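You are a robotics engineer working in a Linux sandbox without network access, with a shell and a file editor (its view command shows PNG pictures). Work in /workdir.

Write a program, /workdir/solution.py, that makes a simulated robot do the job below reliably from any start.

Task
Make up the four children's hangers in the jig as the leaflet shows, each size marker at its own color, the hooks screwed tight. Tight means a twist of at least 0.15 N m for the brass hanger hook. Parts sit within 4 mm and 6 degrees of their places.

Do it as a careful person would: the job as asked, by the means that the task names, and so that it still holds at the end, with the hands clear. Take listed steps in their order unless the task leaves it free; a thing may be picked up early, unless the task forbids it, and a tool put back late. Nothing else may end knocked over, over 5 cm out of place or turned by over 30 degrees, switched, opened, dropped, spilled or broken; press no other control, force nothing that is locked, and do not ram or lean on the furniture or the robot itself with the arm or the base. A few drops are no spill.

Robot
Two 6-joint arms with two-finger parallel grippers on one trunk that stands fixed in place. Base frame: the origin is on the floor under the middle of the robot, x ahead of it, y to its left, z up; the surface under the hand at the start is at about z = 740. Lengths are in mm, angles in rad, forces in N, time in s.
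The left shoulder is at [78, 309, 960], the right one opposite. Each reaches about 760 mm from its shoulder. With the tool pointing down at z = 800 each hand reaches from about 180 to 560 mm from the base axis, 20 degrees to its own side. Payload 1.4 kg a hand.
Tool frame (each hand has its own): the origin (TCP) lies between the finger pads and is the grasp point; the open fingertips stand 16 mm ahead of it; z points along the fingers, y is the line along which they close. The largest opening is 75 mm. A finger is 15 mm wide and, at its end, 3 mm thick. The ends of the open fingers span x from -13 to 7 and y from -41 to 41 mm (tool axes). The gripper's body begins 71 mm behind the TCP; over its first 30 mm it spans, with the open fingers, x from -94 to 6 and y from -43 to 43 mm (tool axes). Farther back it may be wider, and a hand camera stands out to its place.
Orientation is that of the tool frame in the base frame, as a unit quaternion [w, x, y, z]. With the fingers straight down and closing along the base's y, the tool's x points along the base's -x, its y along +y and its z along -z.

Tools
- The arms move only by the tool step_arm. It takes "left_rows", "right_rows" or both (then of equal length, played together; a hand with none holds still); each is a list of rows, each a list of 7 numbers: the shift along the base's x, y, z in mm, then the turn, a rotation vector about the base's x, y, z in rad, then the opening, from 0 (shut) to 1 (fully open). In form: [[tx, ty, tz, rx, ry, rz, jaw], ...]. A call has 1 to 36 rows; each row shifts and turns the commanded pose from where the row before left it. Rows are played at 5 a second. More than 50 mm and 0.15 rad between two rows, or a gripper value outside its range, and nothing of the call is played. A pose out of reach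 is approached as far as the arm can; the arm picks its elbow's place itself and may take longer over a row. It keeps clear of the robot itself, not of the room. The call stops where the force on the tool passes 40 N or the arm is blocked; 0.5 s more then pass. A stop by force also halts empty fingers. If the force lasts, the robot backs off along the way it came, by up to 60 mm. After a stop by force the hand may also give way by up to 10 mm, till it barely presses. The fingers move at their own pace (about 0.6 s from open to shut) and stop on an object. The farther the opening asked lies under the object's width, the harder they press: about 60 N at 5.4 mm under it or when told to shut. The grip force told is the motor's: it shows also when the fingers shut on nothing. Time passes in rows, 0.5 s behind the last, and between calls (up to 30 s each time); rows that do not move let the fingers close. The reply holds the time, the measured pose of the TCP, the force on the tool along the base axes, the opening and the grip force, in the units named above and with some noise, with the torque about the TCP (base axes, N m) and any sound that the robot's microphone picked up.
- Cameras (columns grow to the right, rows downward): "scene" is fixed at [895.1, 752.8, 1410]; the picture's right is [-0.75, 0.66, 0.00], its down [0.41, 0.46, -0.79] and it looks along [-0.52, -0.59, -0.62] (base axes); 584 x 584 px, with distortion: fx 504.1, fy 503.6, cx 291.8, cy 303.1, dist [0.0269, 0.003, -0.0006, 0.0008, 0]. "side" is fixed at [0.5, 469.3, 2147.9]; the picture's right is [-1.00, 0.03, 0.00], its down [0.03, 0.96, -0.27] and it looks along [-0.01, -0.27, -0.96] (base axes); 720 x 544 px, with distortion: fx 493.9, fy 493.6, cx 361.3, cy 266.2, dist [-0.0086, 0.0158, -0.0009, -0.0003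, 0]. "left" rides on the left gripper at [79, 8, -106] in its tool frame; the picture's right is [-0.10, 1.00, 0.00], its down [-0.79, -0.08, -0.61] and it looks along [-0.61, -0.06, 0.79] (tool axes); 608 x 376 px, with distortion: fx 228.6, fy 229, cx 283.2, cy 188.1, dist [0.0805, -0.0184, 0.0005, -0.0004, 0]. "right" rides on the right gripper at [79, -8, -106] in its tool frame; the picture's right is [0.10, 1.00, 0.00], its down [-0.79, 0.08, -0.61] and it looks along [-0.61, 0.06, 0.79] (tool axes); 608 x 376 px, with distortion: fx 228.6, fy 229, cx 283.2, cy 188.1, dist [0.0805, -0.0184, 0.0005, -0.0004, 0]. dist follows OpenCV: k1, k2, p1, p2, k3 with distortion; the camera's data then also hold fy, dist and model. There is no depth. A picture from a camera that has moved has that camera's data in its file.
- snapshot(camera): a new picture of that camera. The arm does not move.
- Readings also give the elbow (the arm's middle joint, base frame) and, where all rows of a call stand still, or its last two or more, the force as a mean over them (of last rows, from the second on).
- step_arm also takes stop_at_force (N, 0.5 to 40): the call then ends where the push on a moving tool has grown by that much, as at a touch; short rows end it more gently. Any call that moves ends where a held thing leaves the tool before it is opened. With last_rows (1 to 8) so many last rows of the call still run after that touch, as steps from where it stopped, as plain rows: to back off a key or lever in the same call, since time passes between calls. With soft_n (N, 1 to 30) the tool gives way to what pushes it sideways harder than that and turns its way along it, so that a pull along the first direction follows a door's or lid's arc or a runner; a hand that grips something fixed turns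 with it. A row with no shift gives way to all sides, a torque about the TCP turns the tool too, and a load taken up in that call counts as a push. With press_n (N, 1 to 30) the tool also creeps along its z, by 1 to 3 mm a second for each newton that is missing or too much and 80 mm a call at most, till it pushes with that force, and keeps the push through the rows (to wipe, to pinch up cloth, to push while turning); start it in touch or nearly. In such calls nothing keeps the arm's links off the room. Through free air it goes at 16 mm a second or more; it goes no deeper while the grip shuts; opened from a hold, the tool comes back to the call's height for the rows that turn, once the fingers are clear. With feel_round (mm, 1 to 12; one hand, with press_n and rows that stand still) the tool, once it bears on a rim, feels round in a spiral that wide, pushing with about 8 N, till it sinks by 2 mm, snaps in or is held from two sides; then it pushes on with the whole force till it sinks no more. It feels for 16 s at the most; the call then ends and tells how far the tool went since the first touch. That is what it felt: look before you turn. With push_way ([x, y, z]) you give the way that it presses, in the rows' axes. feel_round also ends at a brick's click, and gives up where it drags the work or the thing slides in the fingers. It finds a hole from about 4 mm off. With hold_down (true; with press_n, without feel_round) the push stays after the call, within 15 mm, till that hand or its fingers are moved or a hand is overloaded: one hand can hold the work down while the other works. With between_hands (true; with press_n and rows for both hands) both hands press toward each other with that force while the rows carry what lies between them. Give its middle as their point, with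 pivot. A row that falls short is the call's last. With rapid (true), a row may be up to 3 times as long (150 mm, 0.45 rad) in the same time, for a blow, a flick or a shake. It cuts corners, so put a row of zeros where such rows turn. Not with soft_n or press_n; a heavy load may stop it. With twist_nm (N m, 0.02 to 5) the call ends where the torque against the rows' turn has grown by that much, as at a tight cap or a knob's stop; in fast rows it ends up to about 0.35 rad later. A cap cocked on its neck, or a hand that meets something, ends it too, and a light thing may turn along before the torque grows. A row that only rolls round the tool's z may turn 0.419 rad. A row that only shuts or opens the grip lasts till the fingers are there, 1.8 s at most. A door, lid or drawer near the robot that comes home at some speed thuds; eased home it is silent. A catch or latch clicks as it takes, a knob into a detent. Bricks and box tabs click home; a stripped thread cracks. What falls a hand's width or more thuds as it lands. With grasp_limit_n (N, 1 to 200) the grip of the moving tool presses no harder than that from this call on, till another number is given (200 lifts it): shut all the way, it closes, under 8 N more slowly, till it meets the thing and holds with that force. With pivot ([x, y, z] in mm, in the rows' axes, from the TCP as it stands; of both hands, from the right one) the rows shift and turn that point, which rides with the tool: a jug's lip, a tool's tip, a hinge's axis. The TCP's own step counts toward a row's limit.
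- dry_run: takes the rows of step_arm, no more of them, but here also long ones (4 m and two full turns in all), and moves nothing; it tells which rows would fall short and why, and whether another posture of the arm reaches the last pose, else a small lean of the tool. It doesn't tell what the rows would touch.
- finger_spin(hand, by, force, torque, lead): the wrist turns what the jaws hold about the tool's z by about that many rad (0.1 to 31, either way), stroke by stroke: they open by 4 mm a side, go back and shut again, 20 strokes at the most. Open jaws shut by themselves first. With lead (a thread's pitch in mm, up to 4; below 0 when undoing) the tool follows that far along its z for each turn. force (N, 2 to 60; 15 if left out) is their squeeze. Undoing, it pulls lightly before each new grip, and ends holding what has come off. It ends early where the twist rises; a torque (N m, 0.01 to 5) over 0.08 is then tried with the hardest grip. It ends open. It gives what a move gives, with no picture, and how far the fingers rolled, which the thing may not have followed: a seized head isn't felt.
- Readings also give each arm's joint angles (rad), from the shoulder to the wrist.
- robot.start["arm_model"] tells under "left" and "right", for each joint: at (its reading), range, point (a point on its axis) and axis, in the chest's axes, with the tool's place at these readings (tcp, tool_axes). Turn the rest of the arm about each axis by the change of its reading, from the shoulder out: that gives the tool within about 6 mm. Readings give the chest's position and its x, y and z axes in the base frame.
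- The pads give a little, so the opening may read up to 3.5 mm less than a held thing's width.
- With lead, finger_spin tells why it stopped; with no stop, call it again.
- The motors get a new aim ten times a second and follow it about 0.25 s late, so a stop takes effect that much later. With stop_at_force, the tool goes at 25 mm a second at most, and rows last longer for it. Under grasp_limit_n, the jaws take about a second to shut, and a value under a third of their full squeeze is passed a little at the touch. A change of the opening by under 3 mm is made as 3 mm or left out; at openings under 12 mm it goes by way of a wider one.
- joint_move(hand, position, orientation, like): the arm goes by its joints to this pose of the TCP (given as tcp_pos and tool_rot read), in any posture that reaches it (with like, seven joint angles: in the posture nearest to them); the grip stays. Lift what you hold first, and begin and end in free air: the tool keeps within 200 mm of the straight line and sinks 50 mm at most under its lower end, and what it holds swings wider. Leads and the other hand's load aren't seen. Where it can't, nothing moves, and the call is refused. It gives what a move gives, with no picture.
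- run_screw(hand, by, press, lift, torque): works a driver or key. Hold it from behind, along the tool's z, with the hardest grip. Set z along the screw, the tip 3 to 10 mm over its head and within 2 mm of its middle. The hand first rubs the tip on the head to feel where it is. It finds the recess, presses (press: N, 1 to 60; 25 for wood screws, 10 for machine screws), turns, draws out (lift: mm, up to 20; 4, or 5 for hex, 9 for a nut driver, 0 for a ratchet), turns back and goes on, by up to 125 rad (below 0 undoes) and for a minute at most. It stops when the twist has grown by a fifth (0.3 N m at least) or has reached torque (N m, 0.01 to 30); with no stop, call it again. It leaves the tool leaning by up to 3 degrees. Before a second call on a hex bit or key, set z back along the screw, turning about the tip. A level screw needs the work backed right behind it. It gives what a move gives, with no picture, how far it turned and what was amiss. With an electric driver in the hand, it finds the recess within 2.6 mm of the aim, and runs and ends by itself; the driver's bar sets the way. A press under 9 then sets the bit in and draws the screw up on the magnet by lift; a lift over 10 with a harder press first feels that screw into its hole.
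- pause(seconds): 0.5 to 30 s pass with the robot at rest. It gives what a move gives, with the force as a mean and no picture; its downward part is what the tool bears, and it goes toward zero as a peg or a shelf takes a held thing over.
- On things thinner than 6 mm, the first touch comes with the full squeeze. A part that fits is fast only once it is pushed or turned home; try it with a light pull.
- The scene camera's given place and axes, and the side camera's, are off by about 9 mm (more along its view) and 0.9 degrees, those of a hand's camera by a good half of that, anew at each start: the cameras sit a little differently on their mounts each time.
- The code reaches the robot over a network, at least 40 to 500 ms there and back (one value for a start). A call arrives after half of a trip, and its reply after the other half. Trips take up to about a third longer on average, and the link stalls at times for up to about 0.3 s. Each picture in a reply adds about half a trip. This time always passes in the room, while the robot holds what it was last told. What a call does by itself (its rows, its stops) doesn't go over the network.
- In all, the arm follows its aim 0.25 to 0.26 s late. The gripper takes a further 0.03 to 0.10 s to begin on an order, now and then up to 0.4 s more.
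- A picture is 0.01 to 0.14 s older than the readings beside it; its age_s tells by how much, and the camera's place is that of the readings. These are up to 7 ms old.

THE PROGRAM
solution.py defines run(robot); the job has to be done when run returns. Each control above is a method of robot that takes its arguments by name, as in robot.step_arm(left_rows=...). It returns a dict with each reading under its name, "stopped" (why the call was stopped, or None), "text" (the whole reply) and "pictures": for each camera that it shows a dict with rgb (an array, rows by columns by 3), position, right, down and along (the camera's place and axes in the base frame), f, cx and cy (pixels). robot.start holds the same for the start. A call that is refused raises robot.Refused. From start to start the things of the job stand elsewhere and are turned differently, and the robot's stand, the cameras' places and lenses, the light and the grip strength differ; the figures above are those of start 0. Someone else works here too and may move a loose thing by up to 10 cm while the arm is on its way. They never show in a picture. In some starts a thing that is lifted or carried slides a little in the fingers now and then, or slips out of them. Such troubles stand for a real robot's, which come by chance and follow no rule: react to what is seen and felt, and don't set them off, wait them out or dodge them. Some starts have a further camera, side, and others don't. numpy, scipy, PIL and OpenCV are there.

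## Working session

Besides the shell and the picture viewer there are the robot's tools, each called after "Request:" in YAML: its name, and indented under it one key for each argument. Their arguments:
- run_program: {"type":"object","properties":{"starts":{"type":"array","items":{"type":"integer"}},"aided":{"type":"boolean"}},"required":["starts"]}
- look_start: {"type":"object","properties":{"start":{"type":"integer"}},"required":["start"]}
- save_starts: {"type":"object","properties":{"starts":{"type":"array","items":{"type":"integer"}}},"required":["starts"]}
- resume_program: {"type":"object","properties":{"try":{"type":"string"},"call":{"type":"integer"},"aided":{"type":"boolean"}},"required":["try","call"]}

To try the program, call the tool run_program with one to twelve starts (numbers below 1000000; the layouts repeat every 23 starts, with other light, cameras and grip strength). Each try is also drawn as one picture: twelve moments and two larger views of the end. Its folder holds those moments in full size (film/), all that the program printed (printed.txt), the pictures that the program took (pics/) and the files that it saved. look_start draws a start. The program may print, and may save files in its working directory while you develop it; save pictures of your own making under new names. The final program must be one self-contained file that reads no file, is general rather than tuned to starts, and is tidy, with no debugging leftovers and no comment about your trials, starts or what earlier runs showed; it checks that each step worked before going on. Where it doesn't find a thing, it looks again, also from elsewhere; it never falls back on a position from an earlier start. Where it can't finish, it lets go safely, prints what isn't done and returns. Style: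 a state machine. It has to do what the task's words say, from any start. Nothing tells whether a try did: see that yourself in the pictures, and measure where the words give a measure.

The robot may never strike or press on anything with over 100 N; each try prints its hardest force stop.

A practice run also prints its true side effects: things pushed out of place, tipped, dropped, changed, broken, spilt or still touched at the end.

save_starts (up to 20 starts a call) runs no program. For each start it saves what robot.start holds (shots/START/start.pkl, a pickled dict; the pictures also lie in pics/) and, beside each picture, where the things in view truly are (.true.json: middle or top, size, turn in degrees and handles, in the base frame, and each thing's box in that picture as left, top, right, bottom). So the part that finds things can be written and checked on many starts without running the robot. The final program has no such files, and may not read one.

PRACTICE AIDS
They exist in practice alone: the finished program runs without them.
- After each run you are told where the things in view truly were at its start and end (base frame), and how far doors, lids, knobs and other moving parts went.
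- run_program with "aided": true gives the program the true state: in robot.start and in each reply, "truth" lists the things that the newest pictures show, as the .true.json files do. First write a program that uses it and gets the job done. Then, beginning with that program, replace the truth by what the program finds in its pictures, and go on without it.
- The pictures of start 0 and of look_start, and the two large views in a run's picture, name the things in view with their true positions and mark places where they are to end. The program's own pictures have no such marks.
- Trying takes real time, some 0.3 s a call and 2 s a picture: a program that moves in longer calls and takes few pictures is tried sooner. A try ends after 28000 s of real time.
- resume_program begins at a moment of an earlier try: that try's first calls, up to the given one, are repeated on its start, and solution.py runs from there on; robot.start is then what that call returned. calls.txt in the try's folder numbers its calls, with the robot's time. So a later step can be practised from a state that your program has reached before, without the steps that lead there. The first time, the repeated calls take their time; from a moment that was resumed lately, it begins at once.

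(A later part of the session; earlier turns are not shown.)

Request:
run_program:
  starts: [111,113,114,116,118,119,120,121,124,125,127,128]

```text
start 111: the program ran to its end; ended at 2591 s after 1454 calls; force stops 0; side effects: none; picture: runs/032_start111/film.png
truly, at the start (base frame, mm): hanger jig middle [449.0, 236.0, 771.0], turned 139.0 degrees; hanger body middle [465.0, 575.0, 795.0], turned -13.0 degrees; cedar ring middle [398.0, 45.0, 751.0], turned 80.0 degrees; pink size marker middle [461.0, -97.0, 756.0], turned 169.0 degrees; hanger body middle [455.0, 536.0, 795.0], turned -13.0 degrees; cedar ring middle [338.0, -85.0, 751.0], turned -122.0 degrees; yellow size marker middle [448.0, 4.0, 756.0], turned -90.0 degrees; hanger body middle [446.0, 497.0, 795.0], turned -13.0 degrees; cedar ring middle [383.0, -154.0, 752.0], turned 160.0 degrees; green size marker middle [472.0, -239.0, 752.0], turned 34.0 degrees; hanger body middle [437.0, 458.0, 795.0], turned -13.0 degrees; cedar ring middle [365.0, -229.0, 752.0], turned 156.0 degrees; blue size marker middle [455.0, -48.0, 756.0], turned 155.0 degrees; brass hanger hook middle [592.0, -9.0, 745.0], turned -153.0 degrees; brass hanger hook middle [556.0, -63.0, 749.0], turned -56.0 degrees; brass hanger hook middle [518.0, -128.0, 788.0], turned 0.0 degrees
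truly, at the end (base frame, mm): hanger jig middle [442.0, 237.0, 771.0], turned 136.0 degrees; hanger body middle [370.0, 305.0, 803.0], turned 47.0 degrees; cedar ring middle [514.0, 169.0, 822.0], turned 104.0 degrees; pink size marker middle [513.0, 169.0, 835.0], turned -167.0 degrees; hanger body middle [418.0, 259.0, 803.0], turned 46.0 degrees; cedar ring middle [464.0, 214.0, 822.0], turned -99.0 degrees; yellow size marker middle [466.0, 213.0, 835.0], turned -99.0 degrees; hanger body middle [465.0, 214.0, 803.0], turned 46.0 degrees; cedar ring middle [418.0, 260.0, 822.0], turned -144.0 degrees; green size marker middle [417.0, 260.0, 835.0], turned 20.0 degrees; hanger body middle [513.0, 168.0, 803.0], turned 46.0 degrees; cedar ring middle [370.0, 305.0, 822.0], turned -164.0 degrees; blue size marker middle [371.0, 305.0, 835.0], turned 96.0 degrees; brass hanger hook middle [417.0, 259.0, 883.0], turned -137.0 degrees; brass hanger hook middle [465.0, 214.0, 883.0], turned -132.0 degrees; brass hanger hook middle [513.0, 168.0, 883.0], turned -131.0 degrees
All four hangers are made up; their hooks are tight at 0.28, 0.29, 0.31, 0.31 N m.

start 113: the program ran to its end; ended at 2741 s after 1507 calls; force stops 0; side effects: none; picture: runs/032_start113/film.png
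truly, at the start (base frame, mm): hanger jig middle [340.0, 250.0, 771.0], turned 179.0 degrees; hanger body middle [390.0, 569.0, 795.0], turned 13.0 degrees; cedar ring middle [280.0, 87.0, 749.0], turned 117.0 degrees; pink size marker middle [429.0, -122.0, 756.0], turned -152.0 degrees; hanger body middle [399.0, 530.0, 795.0], turned 13.0 degrees; cedar ring middle [278.0, 21.0, 749.0], turned 50.0 degrees; yellow size marker middle [413.0, 45.0, 756.0], turned 70.0 degrees; hanger body middle [408.0, 491.0, 795.0], turned 13.0 degrees; cedar ring middle [361.0, -1.0, 752.0], turned -31.0 degrees; green size marker middle [376.0, -143.0, 756.0], turned 19.0 degrees; hanger body middle [417.0, 452.0, 795.0], turned 13.0 degrees; cedar ring middle [297.0, -156.0, 752.0], turned 168.0 degrees; blue size marker middle [450.0, -43.0, 756.0], turned 107.0 degrees; brass hanger hook middle [516.0, 96.0, 745.0], turned 85.0 degrees; brass hanger hook middle [505.0, 8.0, 750.0], turned -116.0 degrees; brass hanger hook middle [493.0, -117.0, 752.0], turned 36.0 degrees
truly, at the end (base frame, mm): hanger jig middle [348.0, 247.0, 771.0], turned 179.0 degrees; hanger body middle [447.0, 245.0, 803.0], turned -90.0 degrees; cedar ring middle [381.0, 245.0, 822.0], turned 70.0 degrees; pink size marker middle [446.0, 245.0, 835.0], turned -142.0 degrees; hanger body middle [381.0, 246.0, 803.0], turned -91.0 degrees; cedar ring middle [448.0, 245.0, 822.0], turned -12.0 degrees; yellow size marker middle [381.0, 246.0, 835.0], turned 69.0 degrees; hanger body middle [315.0, 247.0, 803.0], turned -91.0 degrees; cedar ring middle [315.0, 247.0, 822.0], turned -16.0 degrees; green size marker middle [316.0, 246.0, 835.0], turned 37.0 degrees; hanger body middle [249.0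, 248.0, 803.0], turned -91.0 degrees; cedar ring middle [250.0, 248.0, 822.0], turned 101.0 degrees; blue size marker middle [250.0, 248.0, 835.0], turned -164.0 degrees; brass hanger hook middle [249.0, 248.0, 883.0], turned 91.0 degrees; brass hanger hook middle [447.0, 246.0, 883.0], turned 91.0 degrees; brass hanger hook middle [381.0, 246.0, 883.0], turned 94.0 degrees
Setback: something is in the way of the fingers.
Setback: something is in the way of the fingers.
Setback: the left hand was stopped on its way.
Setback: the left hand was stopped on its way.
Setback: the hook is not where it was.
Setback: the hook is not where it was.
Setback: the hook is not where it was.
All four hangers are made up; their hooks are tight at 0.28, 0.28, 0.29, 0.28 N m.

start 114: the program ran to its end; ended at 2779 s after 1363 calls; force stops 0; side effects: none; picture: runs/032_start114/film.png
truly, at the start (base frame, mm): hanger jig middle [426.0, 206.0, 771.0], turned -177.0 degrees; hanger body middle [479.0, 616.0, 795.0], turned -16.0 degrees; cedar ring middle [333.0, 84.0, 750.0], turned -126.0 degrees; pink size marker middle [448.0, -78.0, 756.0], turned -90.0 degrees; hanger body middle [468.0, 578.0, 795.0], turned -16.0 degrees; cedar ring middle [397.0, -2.0, 752.0], turned 48.0 degrees; yellow size marker middle [445.0, 101.0, 752.0], turned -55.0 degrees; hanger body middle [457.0, 539.0, 795.0], turned -16.0 degrees; cedar ring middle [391.0, -74.0, 752.0], turned 172.0 degrees; green size marker middle [476.0, -129.0, 756.0], turned 37.0 degrees; hanger body middle [446.0, 501.0, 795.0], turned -16.0 degrees; cedar ring middle [371.0, -190.0, 750.0], turned 60.0 degrees; blue size marker middle [478.0, 34.0, 756.0], turned -55.0 degrees;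 brass hanger hook middle [521.0, 80.0, 753.0], turned -114.0 degrees; brass hanger hook middle [572.0, 66.0, 749.0], turned 135.0 degrees; brass hanger hook middle [499.0, -43.0, 753.0], turned -9.0 degrees
truly, at the end (base frame, mm): hanger jig middle [427.0, 207.0, 771.0], turned -175.0 degrees; hanger body middle [526.0, 216.0, 803.0], turned -85.0 degrees; cedar ring middle [526.0, 215.0, 822.0], turned -144.0 degrees; pink size marker middle [526.0, 215.0, 835.0], turned -114.0 degrees; hanger body middle [460.0, 210.0, 803.0], turned -85.0 degrees; cedar ring middle [460.0, 209.0, 822.0], turned 43.0 degrees; yellow size marker middle [459.0, 211.0, 835.0], turned 7.0 degrees; hanger body middle [394.0, 205.0, 803.0], turned -85.0 degrees; cedar ring middle [394.0, 205.0, 822.0], turned 73.0 degrees; green size marker middle [395.0, 204.0, 835.0], turned 55.0 degrees; hanger body middle [328.0, 199.0, 803.0], turned -85.0 degrees; cedar ring middle [328.0, 199.0, 823.0], turned -29.0 degrees; blue size marker middle [328.0, 199.0, 835.0], turned -164.0 degrees; brass hanger hook middle [328.0, 199.0, 883.0], turned 95.0 degrees; brass hanger hook middle [460.0, 211.0, 883.0], turned 95.0 degrees; brass hanger hook middle [526.0, 216.0, 883.0], turned 97.0 degrees
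All four hangers are made up; their hooks are tight at 0.28, 0.28, 0.28, 0.29 N m.

start 116: the program ran to its end; ended at 3193 s after 1791 calls; force stops 0; side effects: none; picture: runs/032_start116/film.png
truly, at the start (base frame, mm): hanger jig middle [485.0, 210.0, 771.0], turned -12.0 degrees; hanger body middle [470.0, 513.0, 795.0], turned 8.0 degrees; cedar ring middle [518.0, -59.0, 752.0], turned 42.0 degrees; pink size marker middle [491.0, -189.0, 756.0], turned -36.0 degrees; hanger body middle [476.0, 473.0, 795.0], turned 8.0 degrees; cedar ring middle [390.0, -18.0, 752.0], turned 176.0 degrees; yellow size marker middle [510.0, -1.0, 752.0], turned -166.0 degrees; hanger body middle [482.0, 434.0, 795.0], turned 8.0 degrees; cedar ring middle [547.0, -282.0, 752.0], turned -25.0 degrees; green size marker middle [505.0, -230.0, 756.0], turned 99.0 degrees; hanger body middle [488.0, 394.0, 795.0], turned 8.0 degrees; cedar ring middle [383.0, -185.0, 750.0], turned -158.0 degrees; blue size marker middle [506.0, -141.0, 756.0], turned 16.0 degrees; brass hanger hook middle [759.0, -62.0, 745.0], turned 70.0 degrees; brass hanger hook middle [630.0, -59.0, 749.0], turned -69.0 degrees; brass hanger hook middle [544.0, -205.0, 753.0], turned 91.0 degrees
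truly, at the end (base frame, mm): hanger jig middle [485.0, 196.0, 771.0], turned -15.0 degrees; hanger body middle [389.0, 222.0, 803.0], turned 75.0 degrees; cedar ring middle [515.0, 188.0, 822.0], turned -164.0 degrees; pink size marker middle [390.0, 221.0, 835.0], turned -27.0 degrees; hanger body middle [453.0, 205.0, 803.0], turned 75.0 degrees; cedar ring middle [579.0, 171.0, 822.0], turned -72.0 degrees; yellow size marker middle [453.0, 204.0, 835.0], turned -39.0 degrees; hanger body middle [516.0, 188.0, 803.0], turned 75.0 degrees; cedar ring middle [388.0, 222.0, 822.0], turned 133.0 degrees; green size marker middle [515.0, 187.0, 835.0], turned 112.0 degrees; hanger body middle [580.0, 171.0, 803.0], turned 75.0 degrees; cedar ring middle [453.0, 204.0, 822.0], turned -78.0 degrees; blue size marker middle [580.0, 171.0, 835.0], turned 106.0 degrees; brass hanger hook middle [389.0, 221.0, 883.0], turned -102.0 degrees; brass hanger hook middle [580.0, 171.0, 883.0], turned -99.0 degrees; brass hanger hook middle [516.0, 188.0, 883.0], turned -104.0 degrees
Setback: the ring is not where it was.
Setback: the hook slipped out of the fingers.
All four hangers are made up; their hooks are tight at 0.28, 0.29, 0.30, 0.28 N m.

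start 118: the program ran to its end; ended at 2818 s after 1492 calls; force stops 0; side effects: none; picture: runs/032_start118/film.png
truly, at the start (base frame, mm): hanger jig middle [479.0, 205.0, 771.0], turned -92.0 degrees; hanger body middle [475.0, 587.0, 795.0], turned -1.0 degrees; cedar ring middle [544.0, -243.0, 749.0], turned 180.0 degrees; pink size marker middle [529.0, -180.0, 756.0], turned -38.0 degrees; hanger body middle [474.0, 547.0, 795.0], turned -1.0 degrees; cedar ring middle [476.0, -126.0, 752.0], turned 34.0 degrees; yellow size marker middle [449.0, 8.0, 756.0], turned -102.0 degrees; hanger body middle [473.0, 507.0, 795.0], turned -1.0 degrees; cedar ring middle [381.0, -129.0, 749.0], turned -149.0 degrees; green size marker middle [466.0, -215.0, 756.0], turned -146.0 degrees; hanger body middle [473.0, 467.0, 795.0], turned -1.0 degrees; cedar ring middle [387.0, -221.0, 751.0], turned -111.0 degrees; blue size marker middle [525.0, -39.0, 756.0], turned 99.0 degrees; brass hanger hook middle [591.0, 12.0, 751.0], turned 145.0 degrees; brass hanger hook middle [587.0, -48.0, 752.0], turned 54.0 degrees; brass hanger hook middle [607.0, -132.0, 750.0], turned 101.0 degrees
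truly, at the end (base frame, mm): hanger jig middle [461.0, 225.0, 771.0], turned -92.0 degrees; hanger body middle [464.0, 324.0, 803.0], turned -2.0 degrees; cedar ring middle [463.0, 258.0, 822.0], turned -75.0 degrees; pink size marker middle [464.0, 324.0, 835.0], turned -18.0 degrees; hanger body middle [462.0, 258.0, 803.0], turned -3.0 degrees; cedar ring middle [460.0, 192.0, 822.0], turned 48.0 degrees; yellow size marker middle [462.0, 259.0, 835.0], turned -48.0 degrees; hanger body middle [460.0, 192.0, 803.0], turned -2.0 degrees; cedar ring middle [456.0, 126.0, 822.0], turned -112.0 degrees; green size marker middle [461.0, 192.0, 835.0], turned -13.0 degrees; hanger body middle [458.0, 126.0, 803.0], turned -2.0 degrees; cedar ring middle [463.0, 324.0, 822.0], turned -57.0 degrees; blue size marker middle [457.0, 126.0, 835.0], turned 79.0 degrees; brass hanger hook middle [457.0, 126.0, 883.0], turned 179.0 degrees; brass hanger hook middle [459.0, 192.0, 883.0], turned 179.0 degrees; brass hanger hook middle [464.0, 324.0, 883.0], turned 175.0 degrees
All four hangers are made up; their hooks are tight at 0.29, 0.30, 0.29, 0.30 N m.

start 119: the program ran to its end; ended at 3496 s after 1928 calls; force stops 8, the hardest at 46 N; side effects: none; picture: runs/032_start119/film.png
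truly, at the start (base frame, mm): hanger jig middle [549.0, 104.0, 771.0], turned 4.0 degrees; hanger body middle [520.0, 523.0, 795.0], turned -1.0 degrees; cedar ring middle [468.0, -24.0, 752.0], turned 57.0 degrees; pink size marker middle [423.0, -179.0, 756.0], turned 23.0 degrees; hanger body middle [520.0, 483.0, 795.0], turned -1.0 degrees; cedar ring middle [559.0, -166.0, 752.0], turned 13.0 degrees; yellow size marker middle [517.0, -53.0, 756.0], turned -92.0 degrees; hanger body middle [519.0, 443.0, 795.0], turned -1.0 degrees; cedar ring middle [401.0, -127.0, 750.0], turned -59.0 degrees; green size marker middle [499.0, -280.0, 756.0], turned 150.0 degrees; hanger body middle [518.0, 403.0, 795.0], turned -1.0 degrees; cedar ring middle [442.0, -249.0, 752.0], turned 88.0 degrees; blue size marker middle [457.0, -131.0, 756.0], turned -44.0 degrees; brass hanger hook middle [638.0, -46.0, 748.0], turned -139.0 degrees; brass hanger hook middle [617.0, -155.0, 751.0], turned 38.0 degrees; brass hanger hook middle [588.0, -220.0, 753.0], turned -99.0 degrees
truly, at the end (base frame, mm): hanger jig middle [449.0, 174.0, 771.0], turned 68.0 degrees; hanger body middle [486.0, 265.0, 803.0], turned -22.0 degrees; cedar ring middle [486.0, 266.0, 822.0], turned -77.0 degrees; pink size marker middle [412.0, 82.0, 835.0], turned 11.0 degrees; hanger body middle [462.0, 204.0, 803.0], turned -22.0 degrees; cedar ring middle [437.0, 144.0, 822.0], turned -71.0 degrees; yellow size marker middle [436.0, 143.0, 835.0], turned 173.0 degrees; hanger body middle [437.0, 143.0, 803.0], turned -22.0 degrees; cedar ring middle [412.0, 81.0, 822.0], turned -64.0 degrees; green size marker middle [462.0, 205.0, 835.0], turned 174.0 degrees; hanger body middle [412.0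, 82.0, 803.0], turned -22.0 degrees; cedar ring middle [461.0, 204.0, 822.0], turned 109.0 degrees; blue size marker middle [486.0, 266.0, 835.0], turned 125.0 degrees; brass hanger hook middle [486.0, 265.0, 883.0], turned 159.0 degrees; brass hanger hook middle [412.0, 82.0, 883.0], turned 157.0 degrees; brass hanger hook middle [437.0, 143.0, 883.0], turned -21.0 degrees
Setback: the ring is not where it was.
Not done: the jig is not back where it stood.
All four hangers are made up; their hooks are tight at 0.30, 0.29, 0.29, 0.29 N m.

start 120: the program ran to its end; ended at 2710 s after 1536 calls; force stops 0; side effects: none; picture: runs/032_start120/film.png
truly, at the start (base frame, mm): hanger jig middle [417.0, 151.0, 771.0], turned 149.0 degrees; hanger body middle [488.0, 479.0, 795.0], turned -6.0 degrees; cedar ring middle [329.0, -61.0, 749.0], turned 16.0 degrees; pink size marker middle [387.0, -222.0, 756.0], turned 158.0 degrees; hanger body middle [484.0, 439.0, 795.0], turned -6.0 degrees; cedar ring middle [340.0, -135.0, 752.0], turned -133.0 degrees; yellow size marker middle [423.0, -75.0, 756.0], turned -174.0 degrees; hanger body middle [480.0, 399.0, 795.0], turned -6.0 degrees; cedar ring middle [331.0, -213.0, 749.0], turned -91.0 degrees; green size marker middle [446.0, -268.0, 756.0], turned 72.0 degrees; hanger body middle [476.0, 360.0, 795.0], turned -6.0 degrees; cedar ring middle [357.0, -332.0, 752.0], turned -11.0 degrees; blue size marker middle [423.0, -169.0, 756.0], turned 17.0 degrees; brass hanger hook middle [574.0, -48.0, 745.0], turned 14.0 degrees; brass hanger hook middle [555.0, -158.0, 750.0], turned -117.0 degrees; brass hanger hook middle [518.0, -228.0, 788.0], turned 0.0 degrees
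truly, at the end (base frame, mm): hanger jig middle [417.0, 149.0, 771.0], turned 148.0 degrees; hanger body middle [333.0, 203.0, 803.0], turned 57.0 degrees; cedar ring middle [500.0, 97.0, 822.0], turned 70.0 degrees; pink size marker middle [500.0, 97.0, 835.0], turned -164.0 degrees; hanger body middle [388.0, 167.0, 803.0], turned 58.0 degrees; cedar ring middle [444.0, 131.0, 822.0], turned -76.0 degrees; yellow size marker middle [444.0, 133.0, 835.0], turned 105.0 degrees; hanger body middle [444.0, 132.0, 803.0], turned 57.0 degrees; cedar ring middle [389.0, 167.0, 822.0], turned -12.0 degrees; green size marker middle [388.0, 166.0, 835.0], turned 173.0 degrees; hanger body middle [500.0, 96.0, 803.0], turned 57.0 degrees; cedar ring middle [332.0, 202.0, 822.0], turned 155.0 degrees; blue size marker middle [332.0, 203.0, 835.0], turned 107.0 degrees; brass hanger hook middle [500.0, 96.0, 883.0], turned -123.0 degrees; brass hanger hook middle [444.0, 131.0, 883.0], turned -122.0 degrees; brass hanger hook middle [389.0, 167.0, 883.0], turned 59.0 degrees
Setback: no free way for the left hand.
All four hangers are made up; their hooks are tight at 0.29, 0.28, 0.29, 0.28 N m.

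start 121: the program ran to its end; ended at 2841 s after 1507 calls; force stops 0; side effects: none; picture: runs/032_start121/film.png
truly, at the start (base frame, mm): hanger jig middle [508.0, 220.0, 771.0], turned -90.0 degrees; hanger body middle [529.0, 552.0, 795.0], turned 10.0 degrees; cedar ring middle [428.0, 44.0, 751.0], turned 30.0 degrees; pink size marker middle [498.0, -128.0, 756.0], turned -90.0 degrees; hanger body middle [537.0, 513.0, 795.0], turned 10.0 degrees; cedar ring middle [450.0, -117.0, 752.0], turned 57.0 degrees; yellow size marker middle [524.0, 39.0, 756.0], turned 35.0 degrees; hanger body middle [544.0, 474.0, 795.0], turned 10.0 degrees; cedar ring middle [379.0, -145.0, 749.0], turned 100.0 degrees; green size marker middle [496.0, -174.0, 756.0], turned 32.0 degrees; hanger body middle [551.0, 434.0, 795.0], turned 10.0 degrees; cedar ring middle [387.0, -33.0, 751.0], turned -155.0 degrees; blue size marker middle [505.0, -31.0, 756.0], turned 137.0 degrees; brass hanger hook middle [617.0, 56.0, 745.0], turned -150.0 degrees; brass hanger hook middle [677.0, -36.0, 745.0], turned 176.0 degrees; brass hanger hook middle [547.0, -128.0, 753.0], turned -58.0 degrees
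truly, at the end (base frame, mm): hanger jig middle [506.0, 222.0, 771.0], turned -89.0 degrees; hanger body middle [503.0, 321.0, 803.0], turned 2.0 degrees; cedar ring middle [509.0, 123.0, 822.0], turned 120.0 degrees; pink size marker middle [503.0, 321.0, 835.0], turned -23.0 degrees; hanger body middle [505.0, 255.0, 803.0], turned 2.0 degrees; cedar ring middle [503.0, 322.0, 822.0], turned 132.0 degrees; yellow size marker middle [505.0, 255.0, 835.0], turned 37.0 degrees; hanger body middle [507.0, 189.0, 803.0], turned 1.0 degrees; cedar ring middle [505.0, 256.0, 822.0], turned 119.0 degrees; green size marker middle [507.0, 190.0, 835.0], turned 30.0 degrees; hanger body middle [508.0, 123.0, 803.0], turned 1.0 degrees; cedar ring middle [507.0, 189.0, 822.0], turned -149.0 degrees; blue size marker middle [508.0, 122.0, 835.0], turned 109.0 degrees; brass hanger hook middle [506.0, 189.0, 883.0], turned -178.0 degrees; brass hanger hook middle [508.0, 123.0, 883.0], turned -179.0 degrees; brass hanger hook middle [505.0, 255.0, 883.0], turned 1.0 degrees
Setback: the hook slipped out of the fingers.
All four hangers are made up; their hooks are tight at 0.29, 0.30, 0.28, 0.28 N m.

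start 124: the program ran to its end; ended at 2797 s after 1625 calls; force stops 0; side effects: none; picture: runs/032_start124/film.png
truly, at the start (base frame, mm): hanger jig middle [437.0, 138.0, 771.0], turned 13.0 degrees; hanger body middle [417.0, 503.0, 795.0], turned 24.0 degrees; cedar ring middle [390.0, -11.0, 752.0], turned 98.0 degrees; pink size marker middle [448.0, -178.0, 756.0], turned -90.0 degrees; hanger body middle [433.0, 467.0, 795.0], turned 24.0 degrees; cedar ring middle [380.0, -112.0, 752.0], turned 90.0 degrees; yellow size marker middle [448.0, -46.0, 756.0], turned -90.0 degrees; hanger body middle [449.0, 431.0, 795.0], turned 24.0 degrees; cedar ring middle [377.0, -216.0, 752.0], turned -156.0 degrees; green size marker middle [472.0, -249.0, 756.0], turned 163.0 degrees; hanger body middle [466.0, 394.0, 795.0], turned 24.0 degrees; cedar ring middle [402.0, -279.0, 752.0], turned -65.0 degrees; blue size marker middle [450.0, -129.0, 756.0], turned -28.0 degrees; brass hanger hook middle [680.0, -114.0, 745.0], turned -117.0 degrees; brass hanger hook middle [579.0, -158.0, 748.0], turned 138.0 degrees; brass hanger hook middle [518.0, -178.0, 788.0], turned 0.0 degrees
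truly, at the end (base frame, mm): hanger jig middle [434.0, 137.0, 771.0], turned 17.0 degrees; hanger body middle [528.0, 165.0, 803.0], turned -73.0 degrees; cedar ring middle [528.0, 164.0, 822.0], turned 114.0 degrees; pink size marker middle [339.0, 110.0, 835.0], turned 151.0 degrees; hanger body middle [465.0, 146.0, 803.0], turned -73.0 degrees; cedar ring middle [465.0, 146.0, 822.0], turned -179.0 degrees; yellow size marker middle [402.0, 128.0, 835.0], turned 118.0 degrees; hanger body middle [402.0, 127.0, 803.0], turned -73.0 degrees; cedar ring middle [339.0, 109.0, 822.0], turned -143.0 degrees; green size marker middle [465.0, 145.0, 835.0], turned 152.0 degrees; hanger body middle [339.0, 109.0, 803.0], turned -73.0 degrees; cedar ring middle [402.0, 128.0, 822.0], turned -133.0 degrees; blue size marker middle [529.0, 164.0, 835.0], turned -38.0 degrees; brass hanger hook middle [339.0, 108.0, 883.0], turned -75.0 degrees; brass hanger hook middle [465.0, 146.0, 883.0], turned 110.0 degrees; brass hanger hook middle [528.0, 165.0, 883.0], turned 109.0 degrees
All four hangers are made up; their hooks are tight at 0.30, 0.30, 0.31, 0.28 N m.

start 125: the program ran to its end; ended at 2958 s after 1619 calls; force stops 0; side effects: none; picture: runs/032_start125/film.png
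truly, at the start (base frame, mm): hanger jig middle [411.0, 248.0, 771.0], turned 161.0 degrees; hanger body middle [418.0, 540.0, 795.0], turned 8.0 degrees; cedar ring middle [386.0, 54.0, 749.0], turned -140.0 degrees; pink size marker middle [448.0, -128.0, 756.0], turned -90.0 degrees; hanger body middle [424.0, 500.0, 795.0], turned 8.0 degrees; cedar ring middle [474.0, -38.0, 752.0], turned 89.0 degrees; yellow size marker middle [424.0, 1.0, 756.0], turned 9.0 degrees; hanger body middle [429.0, 460.0, 795.0], turned 8.0 degrees; cedar ring middle [413.0, -233.0, 752.0], turned 145.0 degrees; green size marker middle [458.0, -174.0, 756.0], turned 110.0 degrees; hanger body middle [435.0, 421.0, 795.0], turned 8.0 degrees; cedar ring middle [331.0, -239.0, 749.0], turned 153.0 degrees; blue size marker middle [435.0, -84.0, 756.0], turned 16.0 degrees; brass hanger hook middle [594.0, 62.0, 745.0], turned 168.0 degrees; brass hanger hook middle [689.0, -48.0, 745.0], turned -106.0 degrees; brass hanger hook middle [503.0, -134.0, 753.0], turned 123.0 degrees
truly, at the end (base frame, mm): hanger jig middle [406.0, 252.0, 771.0], turned 163.0 degrees; hanger body middle [500.0, 224.0, 803.0], turned -107.0 degrees; cedar ring middle [501.0, 224.0, 822.0], turned -136.0 degrees; pink size marker middle [500.0, 223.0, 835.0], turned -111.0 degrees; hanger body middle [437.0, 243.0, 803.0], turned -106.0 degrees; cedar ring middle [438.0, 243.0, 822.0], turned -62.0 degrees; yellow size marker middle [438.0, 243.0, 835.0], turned -59.0 degrees; hanger body middle [374.0, 262.0, 803.0], turned -106.0 degrees; cedar ring middle [310.0, 281.0, 822.0], turned 154.0 degrees; green size marker middle [373.0, 262.0, 835.0], turned 41.0 degrees; hanger body middle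 [310.0, 281.0, 803.0], turned -106.0 degrees; cedar ring middle [373.0, 261.0, 822.0], turned 90.0 degrees; blue size marker middle [310.0, 281.0, 835.0], turned -1.0 degrees; brass hanger hook middle [500.0, 224.0, 883.0], turned 71.0 degrees; brass hanger hook middle [374.0, 262.0, 883.0], turned 72.0 degrees; brass hanger hook middle [310.0, 281.0, 883.0], turned 76.0 degrees
Setback: the hook slipped out of the fingers.
All four hangers are made up; their hooks are tight at 0.28, 0.30, 0.29, 0.29 N m.

start 127: the program ran to its end; ended at 2634 s after 1453 calls; force stops 0; side effects: none; picture: runs/032_start127/film.png
truly, at the start (base frame, mm): hanger jig middle [404.0, 251.0, 771.0], turned 168.0 degrees; hanger body middle [428.0, 604.0, 795.0], turned 2.0 degrees; cedar ring middle [364.0, 93.0, 751.0], turned -29.0 degrees; pink size marker middle [502.0, -111.0, 756.0], turned -71.0 degrees; hanger body middle [430.0, 564.0, 795.0], turned 2.0 degrees; cedar ring middle [407.0, -32.0, 752.0], turned 87.0 degrees; yellow size marker middle [435.0, 83.0, 756.0], turned -60.0 degrees; hanger body middle [432.0, 524.0, 795.0], turned 2.0 degrees; cedar ring middle [355.0, -80.0, 752.0], turned -172.0 degrees; green size marker middle [460.0, -127.0, 756.0], turned -117.0 degrees; hanger body middle [433.0, 484.0, 795.0], turned 2.0 degrees; cedar ring middle [348.0, -158.0, 752.0], turned 102.0 degrees; blue size marker middle [469.0, -12.0, 756.0], turned 34.0 degrees; brass hanger hook middle [606.0, 90.0, 745.0], turned 23.0 degrees; brass hanger hook middle [585.0, 30.0, 749.0], turned -69.0 degrees; brass hanger hook middle [518.0, -78.0, 788.0], turned 0.0 degrees
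truly, at the end (base frame, mm): hanger jig middle [403.0, 253.0, 771.0], turned 165.0 degrees; hanger body middle [308.0, 280.0, 803.0], turned 74.0 degrees; cedar ring middle [498.0, 228.0, 822.0], turned 104.0 degrees; pink size marker middle [497.0, 227.0, 835.0], turned 155.0 degrees; hanger body middle [371.0, 262.0, 803.0], turned 74.0 degrees; cedar ring middle [371.0, 262.0, 822.0], turned -145.0 degrees; yellow size marker middle [434.0, 245.0, 835.0], turned 14.0 degrees; hanger body middle [435.0, 245.0, 803.0], turned 75.0 degrees; cedar ring middle [434.0, 244.0, 822.0], turned -26.0 degrees; green size marker middle [372.0, 262.0, 835.0], turned -24.0 degrees; hanger body middle [498.0, 227.0, 803.0], turned 75.0 degrees; cedar ring middle [308.0, 279.0, 822.0], turned -141.0 degrees; blue size marker middle [308.0, 279.0, 835.0], turned -118.0 degrees; brass hanger hook middle [372.0, 262.0, 883.0], turned -106.0 degrees; brass hanger hook middle [308.0, 279.0, 883.0], turned -106.0 degrees; brass hanger hook middle [435.0, 244.0, 883.0], turned -107.0 degrees
Setback: the ring is not where it was.
All four hangers are made up; their hooks are tight at 0.28, 0.30, 0.28, 0.29 N m.

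start 128: the program ran to its end; ended at 2506 s after 1427 calls; force stops 0; side effects: none; picture: runs/032_start128/film.png
truly, at the start (base frame, mm): hanger jig middle [409.0, 217.0, 771.0], turned 12.0 degrees; hanger body middle [454.0, 591.0, 795.0], turned 7.0 degrees; cedar ring middle [410.0, 51.0, 752.0], turned -40.0 degrees; pink size marker middle [448.0, -78.0, 756.0], turned -90.0 degrees; hanger body middle [459.0, 551.0, 795.0], turned 7.0 degrees; cedar ring middle [558.0, -149.0, 751.0], turned -167.0 degrees; yellow size marker middle [467.0, 88.0, 756.0], turned 39.0 degrees; hanger body middle [464.0, 512.0, 795.0], turned 7.0 degrees; cedar ring middle [398.0, -64.0, 752.0], turned -170.0 degrees; green size marker middle [407.0, -132.0, 756.0], turned 42.0 degrees; hanger body middle [469.0, 472.0, 795.0], turned 7.0 degrees; cedar ring middle [341.0, -115.0, 752.0], turned 96.0 degrees; blue size marker middle [468.0, -26.0, 756.0], turned -62.0 degrees; brass hanger hook middle [574.0, 64.0, 748.0], turned -145.0 degrees; brass hanger hook middle [569.0, -38.0, 750.0], turned 140.0 degrees; brass hanger hook middle [518.0, -78.0, 788.0], turned 0.0 degrees
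truly, at the end (base frame, mm): hanger jig middle [409.0, 233.0, 771.0], turned 16.0 degrees; hanger body middle [504.0, 262.0, 803.0], turned -73.0 degrees; cedar ring middle [503.0, 261.0, 822.0], turned -54.0 degrees; pink size marker middle [314.0, 205.0, 835.0], turned -107.0 degrees; hanger body middle [441.0, 243.0, 803.0], turned -73.0 degrees; cedar ring middle [314.0, 206.0, 822.0], turned 179.0 degrees; yellow size marker middle [378.0, 223.0, 835.0], turned -1.0 degrees; hanger body middle [377.0, 224.0, 803.0], turned -73.0 degrees; cedar ring middle [441.0, 243.0, 822.0], turned -108.0 degrees; green size marker middle [441.0, 243.0, 835.0], turned -18.0 degrees; hanger body middle [314.0, 206.0, 803.0], turned -74.0 degrees; cedar ring middle [378.0, 224.0, 822.0], turned 95.0 degrees; blue size marker middle [503.0, 261.0, 835.0], turned -108.0 degrees; brass hanger hook middle [503.0, 262.0, 883.0], turned 109.0 degrees; brass hanger hook middle [377.0, 224.0, 883.0], turned 109.0 degrees; brass hanger hook middle [441.0, 242.0, 883.0], turned -71.0 degrees
All four hangers are made up; their hooks are tight at 0.30, 0.31, 0.30, 0.30 N m.
```

```bash
cd /workdir; ls runs/032_start119 runs/032_start119/film | tr '\n' ' '; tail -42 runs/032_start119/calls.txt | head -12 | cut -c1-200; python3 - <<'E'
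import glob,cv2,numpy as np,json
ims=[]
for d in sorted(glob.glob('/workdir/runs/032_*')):
    f=sorted(glob.glob(d+'/film/*.png')); 
    print(d[-8:],[x.split('/')[-1] for x in f[-3:]],cv2.imread(f[-1]).shape); break
E
```

```text
runs/032_start119: calls.txt film film.png pics printed.txt solution.py  runs/032_start119/film: 00_0s.png 01_88s.png 02_159s.png 03_317s.png 04_608s.png 05_931s.png 06_1150s.png 07_1574s.png 08_2155s.png 09_2794s.png 10_3103s.png 11_3496s.png 1887 3413.3 s step_arm
1888 3414.3 s step_arm
1889 3415.2 s step_arm
1890 3417.0 s step_arm
1891 3418.0 s step_arm
1892 3419.0 s step_arm
1893 3420.0 s step_arm
1894 3421.2 s step_arm
1895 3422.6 s step_arm
1896 3424.4 s step_arm
1897 3431.3 s step_arm
1898 3431.4 s snapshot
start111 ['09_1777s.png', '10_2193s.png', '11_2591s.png'] (400, 640, 3)
```

```bash
cd /workdir && ls && cmp solution.py tmp/final_032.py && wc -l src/* solution.py && ls runs | tail -30 && ls runs/032_start119 runs/032_start119/film
```

```text
__pycache__
build.sh
dev.py
ed.py
exp
lib0.py
mock.py
pics
replay.py
runs
shots
solution.py
src
start0
tmp
tr.sh
   194 src/a_geom.py
   199 src/b_shape.py
   133 src/c_models.py
   162 src/d_pic.py
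   210 src/e_rig.py
   253 src/f_arm.py
   237 src/g_world.py
   196 src/h_parts.py
   315 src/i_grips.py
   295 src/j_skills.py
   133 src/k_jig.py
   310 src/l_mount.py
   314 src/m_job.py
  2920 solution.py
  5871 total
030_start32
030_start33
030_start34
030_start36
030_start39
030_start41
031_start46
031_start48
031_start53
031_start54
031_start57
031_start58
031_start60
031_start61
031_start62
031_start63
031_start64
031_start66
032_start111
032_start113
032_start114
032_start116
032_start118
032_start119
032_start120
032_start121
032_start124
032_start125
032_start127
032_start128
runs/032_start119:
calls.txt
film
film.png
pics
printed.txt
solution.py

runs/032_start119/film:
00_0s.png
01_88s.png
02_159s.png
03_317s.png
04_608s.png
05_931s.png
06_1150s.png
07_1574s.png
08_2155s.png
09_2794s.png
10_3103s.png
11_3496s.png
```

```bash
cd /workdir && cat src/k_jig.py
```

```text
# ======================================================================================
# Sliding the jig to where the left hand can turn a hook over each slot, and back again
# ======================================================================================

def distance_to_boxes(points, places, half):
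    """For each place (x, y, yaw) of a rectangle, how near the nearest of the points is."""
    dx, dy = points[:, 0] - places[:, :1], points[:, 1] - places[:, 1:2]
    cos, sin = np.cos(places[:, 2:]), np.sin(places[:, 2:])
    return np.hypot(np.maximum(np.abs(dx * cos + dy * sin) - half[0], 0), np.maximum(np.abs(dy * cos - dx * sin) - half[1], 0)).min(1)


def better_jig_place(world):
    """A pose worth drawing the jig to; None if it stands well enough."""
    frame = world.fixture("jig")
    now = np.array([frame[0, 3], frame[1, 3], heading(frame[:3, 0])])
    things = np.vstack([apply(part.pose, part.shape.points[::len(part.shape.points) // 25 + 1]) for part in world.loose()])
    rims = np.vstack([world.footprint("rack"), world.footprint("mat"), things])

    def plate_room(places):
        return distance_to_boxes(rims, places, SHAPES["jig"].high)

    def drawback(places):
        studs = places[:, None, :2] + np.array(SLOTS)[:, None] * np.c_[np.cos(places[:, 2]), np.sin(places[:, 2])][:, None]
        reach = np.linalg.norm(studs - arm_base("left")[:2], axis=2)
        margin = places[:, 0] - world.edge
        overhang = np.abs(np.c_[np.cos(places[:, 2]), np.sin(places[:, 2])]) @ SHAPES["jig"].high[:2] - margin
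        faults = [(reach.max(1) - 412) / 7, (230 - reach.min(1)) / 10, (70 - margin) / 5, (overhang + 5) / 15,
                  (12 - plate_room(places)) / 5, (45 - distance_to_boxes(things, places, (105, 130))) / 16]
        return (np.maximum(faults, 0) ** 2).sum(0)

    def hindrance(place):
        """The way there has to be free, and a hand should be able to start the jig on its way back."""
        way = np.linspace(place, now, 16)
        if plate_room(way).min() < min(5.0, plate_room(now[None])[0] - 1):
            return np.inf
        frames = [flat_pose(x - 10, y, TABLE, yaw) for x, y, yaw in way[[0, 6]]]
        grips = itertools.product(world.arms.values(), wall_grips(True))
        return 0.0 if any(all(strain(arm, at @ local) < np.inf for at in frames) for arm, (_, local) in grips) else 15.0

    options, bearable = [], drawback(now[None])[0] - 5
    for swing in np.arange(-75, 76, 7.5) * DEG:
        places = np.array([(x, y, now[2] + swing) for x in np.arange(280, 500, 8) for y in np.arange(80, 340, 8)])
        costs = drawback(places) + np.linalg.norm(places[:, :2] - now[:2], axis=1) / 100 + abs(swing) / (30 * DEG)
        options += [pair for pair in zip(costs, places) if pair[0] < bearable]
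    best = cheapest(options, hindrance)
    trace("jig at", now / (1, 1, DEG), drawback(now[None]), "to", None if best is None else (best / (1, 1, DEG), drawback(best[None])), "edge", world.edge)
    return None if best is None else flat_pose(best[0], best[1], TABLE, best[2])


def ways_back(world):
    """Poses at or toward the jig's old place to which it can be slid with the hangers in it, the best first."""
    start, home = world.fixture("jig"), world.jig_home
    load = [(SHAPES["jig"], np.eye(4))] + [(part.shape, inverse(start) @ part.pose) for part in world.mounted()]
    others = [(SHAPES[name], world.fixture(name)) for name in ("rack", "mat")] + [part.solid for part in world.loose()]

    def room(place):
        return gap([(shape, place @ local) for shape, local in load], others, 8.0)

    shifts = [np.zeros(3)] + [level(angle * DEG) * length for length in (14, 28) for angle in range(0, 360, 45)]
    goals = [shifted(blend(start, home, share), shift) for share in (1, 0.8, 0.6, 0.4) for shift in shifts]
    for goal in sorted(goals, key=lambda goal: displacement(goal, home)):
        if displacement(goal, home) < displacement(start, home) - 0.3:
            if all(room(blend(start, goal, share)) > room(start) - 2 for share in np.linspace(1, 0, 12)):
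                yield goal


def displacement(frame, home):
    """How far a fixture is from its place; up to 1 is near enough."""
    length, angle = apart(frame, home)
    return max(length / 34, angle / (22 * DEG))


def wall_grips(loaded):
    """Costs and poses of the tool in the jig's frame, across a pair of walls: from their end if hangers are in it."""
    from_above, from_the_end = itertools.product((0, -20, 20), (0, 10, 20, 30)), ((-29, 60), (-35, 55), (-35, 60), (-41, 55), (-41, 60))
    for (y, pitch), x, side in itertools.product(from_the_end if loaded else from_above, SLOTS, (1, -1)):
        local = pad_at(np.array([x, side * y, JIG_TOP - (3 if loaded else 12)]), tool_axes(side * math.pi / 2, pitch * DEG), FINGERTIP)
        yield abs(x) / 40 + abs(y) / (5 if loaded else 40) + pitch / 10, local


def jig_grip(arm, goal):
    """The best grip with which the arm can slide the jig to this pose, or None."""
    world = arm.world
    start, hangers, others = world.fixture("jig"), [part.solid for part in world.mounted()], world.solids(["jig"] + world.mounted())
    places = [blend(start, goal, share) for share in np.linspace(0, 1, 5)]

    def extra(local):
        leaning = [hand_solids(arm.hand, start @ local @ pose(rotation=turn(EY * lean * DEG)), WALLS) for lean in (-5, 5)]
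        if any(gap(hand, hangers, 3.0) < 3 for hand in leaning):
            return np.inf
        return max(crowding(arm, start @ local, 42.0, hangers), *(crowding(arm, place @ local, 42.0, others) for place in places))

    grips = wall_grips(bool(hangers))
    return cheapest([(cost + max(strain(arm, place @ local) for place in places), local) for cost, local in grips], extra)


def slide_jig(arm, local, goal):
    """Take the jig with this grip and slide it over the table; the arm is soft, so its aim has to lead."""
    world, start = arm.world, arm.world.fixture("jig")
    arm.make_way(start[:3, 3])
    arm.jaws(42.0)
    arm.travel(shifted(start @ local, EZ * 45))
    view = arm.observe()
    trace("slide", arm.hand, local[:3, 3], view.seen, show(start, world.fixture("jig")), show(start, goal))
    if view.seen.get("jig", 0) < 0.3:
        raise Setback("the jig is not where it was")
    descend(arm, world.fixture("jig") @ local, 34.0)
    arm.shut(70)
    if abs(arm.opening - WALLS) > 4:
        raise Setback("the fingers missed the jig")
    world.jig_home = start if world.jig_home is None else world.jig_home
    length, angle = apart(start, goal)
    count, lead = math.ceil(max(length / 14, angle / (4 * DEG)) * (2 if world.mounted() else 1)), np.r_[0, 0, 2.0, 0, 0, 0]
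    for step in range(1, count + 10):
        wanted = arm.as_read(blend(start, goal, min(1.0, step / count)) @ local)
        try:
            if arm.follow([pose(wanted[:3, 3] + lead[:3], turn(lead[3:]) @ wanted[:3, :3])], 6.0, rest=1):
                break
        except Bump:
            break
        behind = np.r_[wanted[:3, 3] - arm.read[:3, 3], turn_vector(wanted[:3, :3] @ arm.read[:3, :3].T)]
        trace("  drag", step, behind / [1, 1, 1, DEG, DEG, DEG], lead / [1, 1, 1, DEG, DEG, DEG], arm.force, arm.moment, arm.opening)
        if step >= count and norm(behind[:2]) < 6 and abs(behind[5]) < 3 * DEG:
            break
        lead += 0.45 * behind
        lead *= np.repeat([min(1.0, 90 / norm(lead[:3])), min(1.0, 0.7 / norm(lead[3:]))], 3)
    arm.follow([arm.read], 15.0, rest=2)
    frame = arm.tool @ inverse(local)
    world.rig.place("jig", SHAPES["jig"], (frame[0, 3], frame[1, 3], heading(frame[:3, 0])), Rig.PLACE / 2)
    arm.jaws(42.0)
    back_off(arm, 45.0)
```

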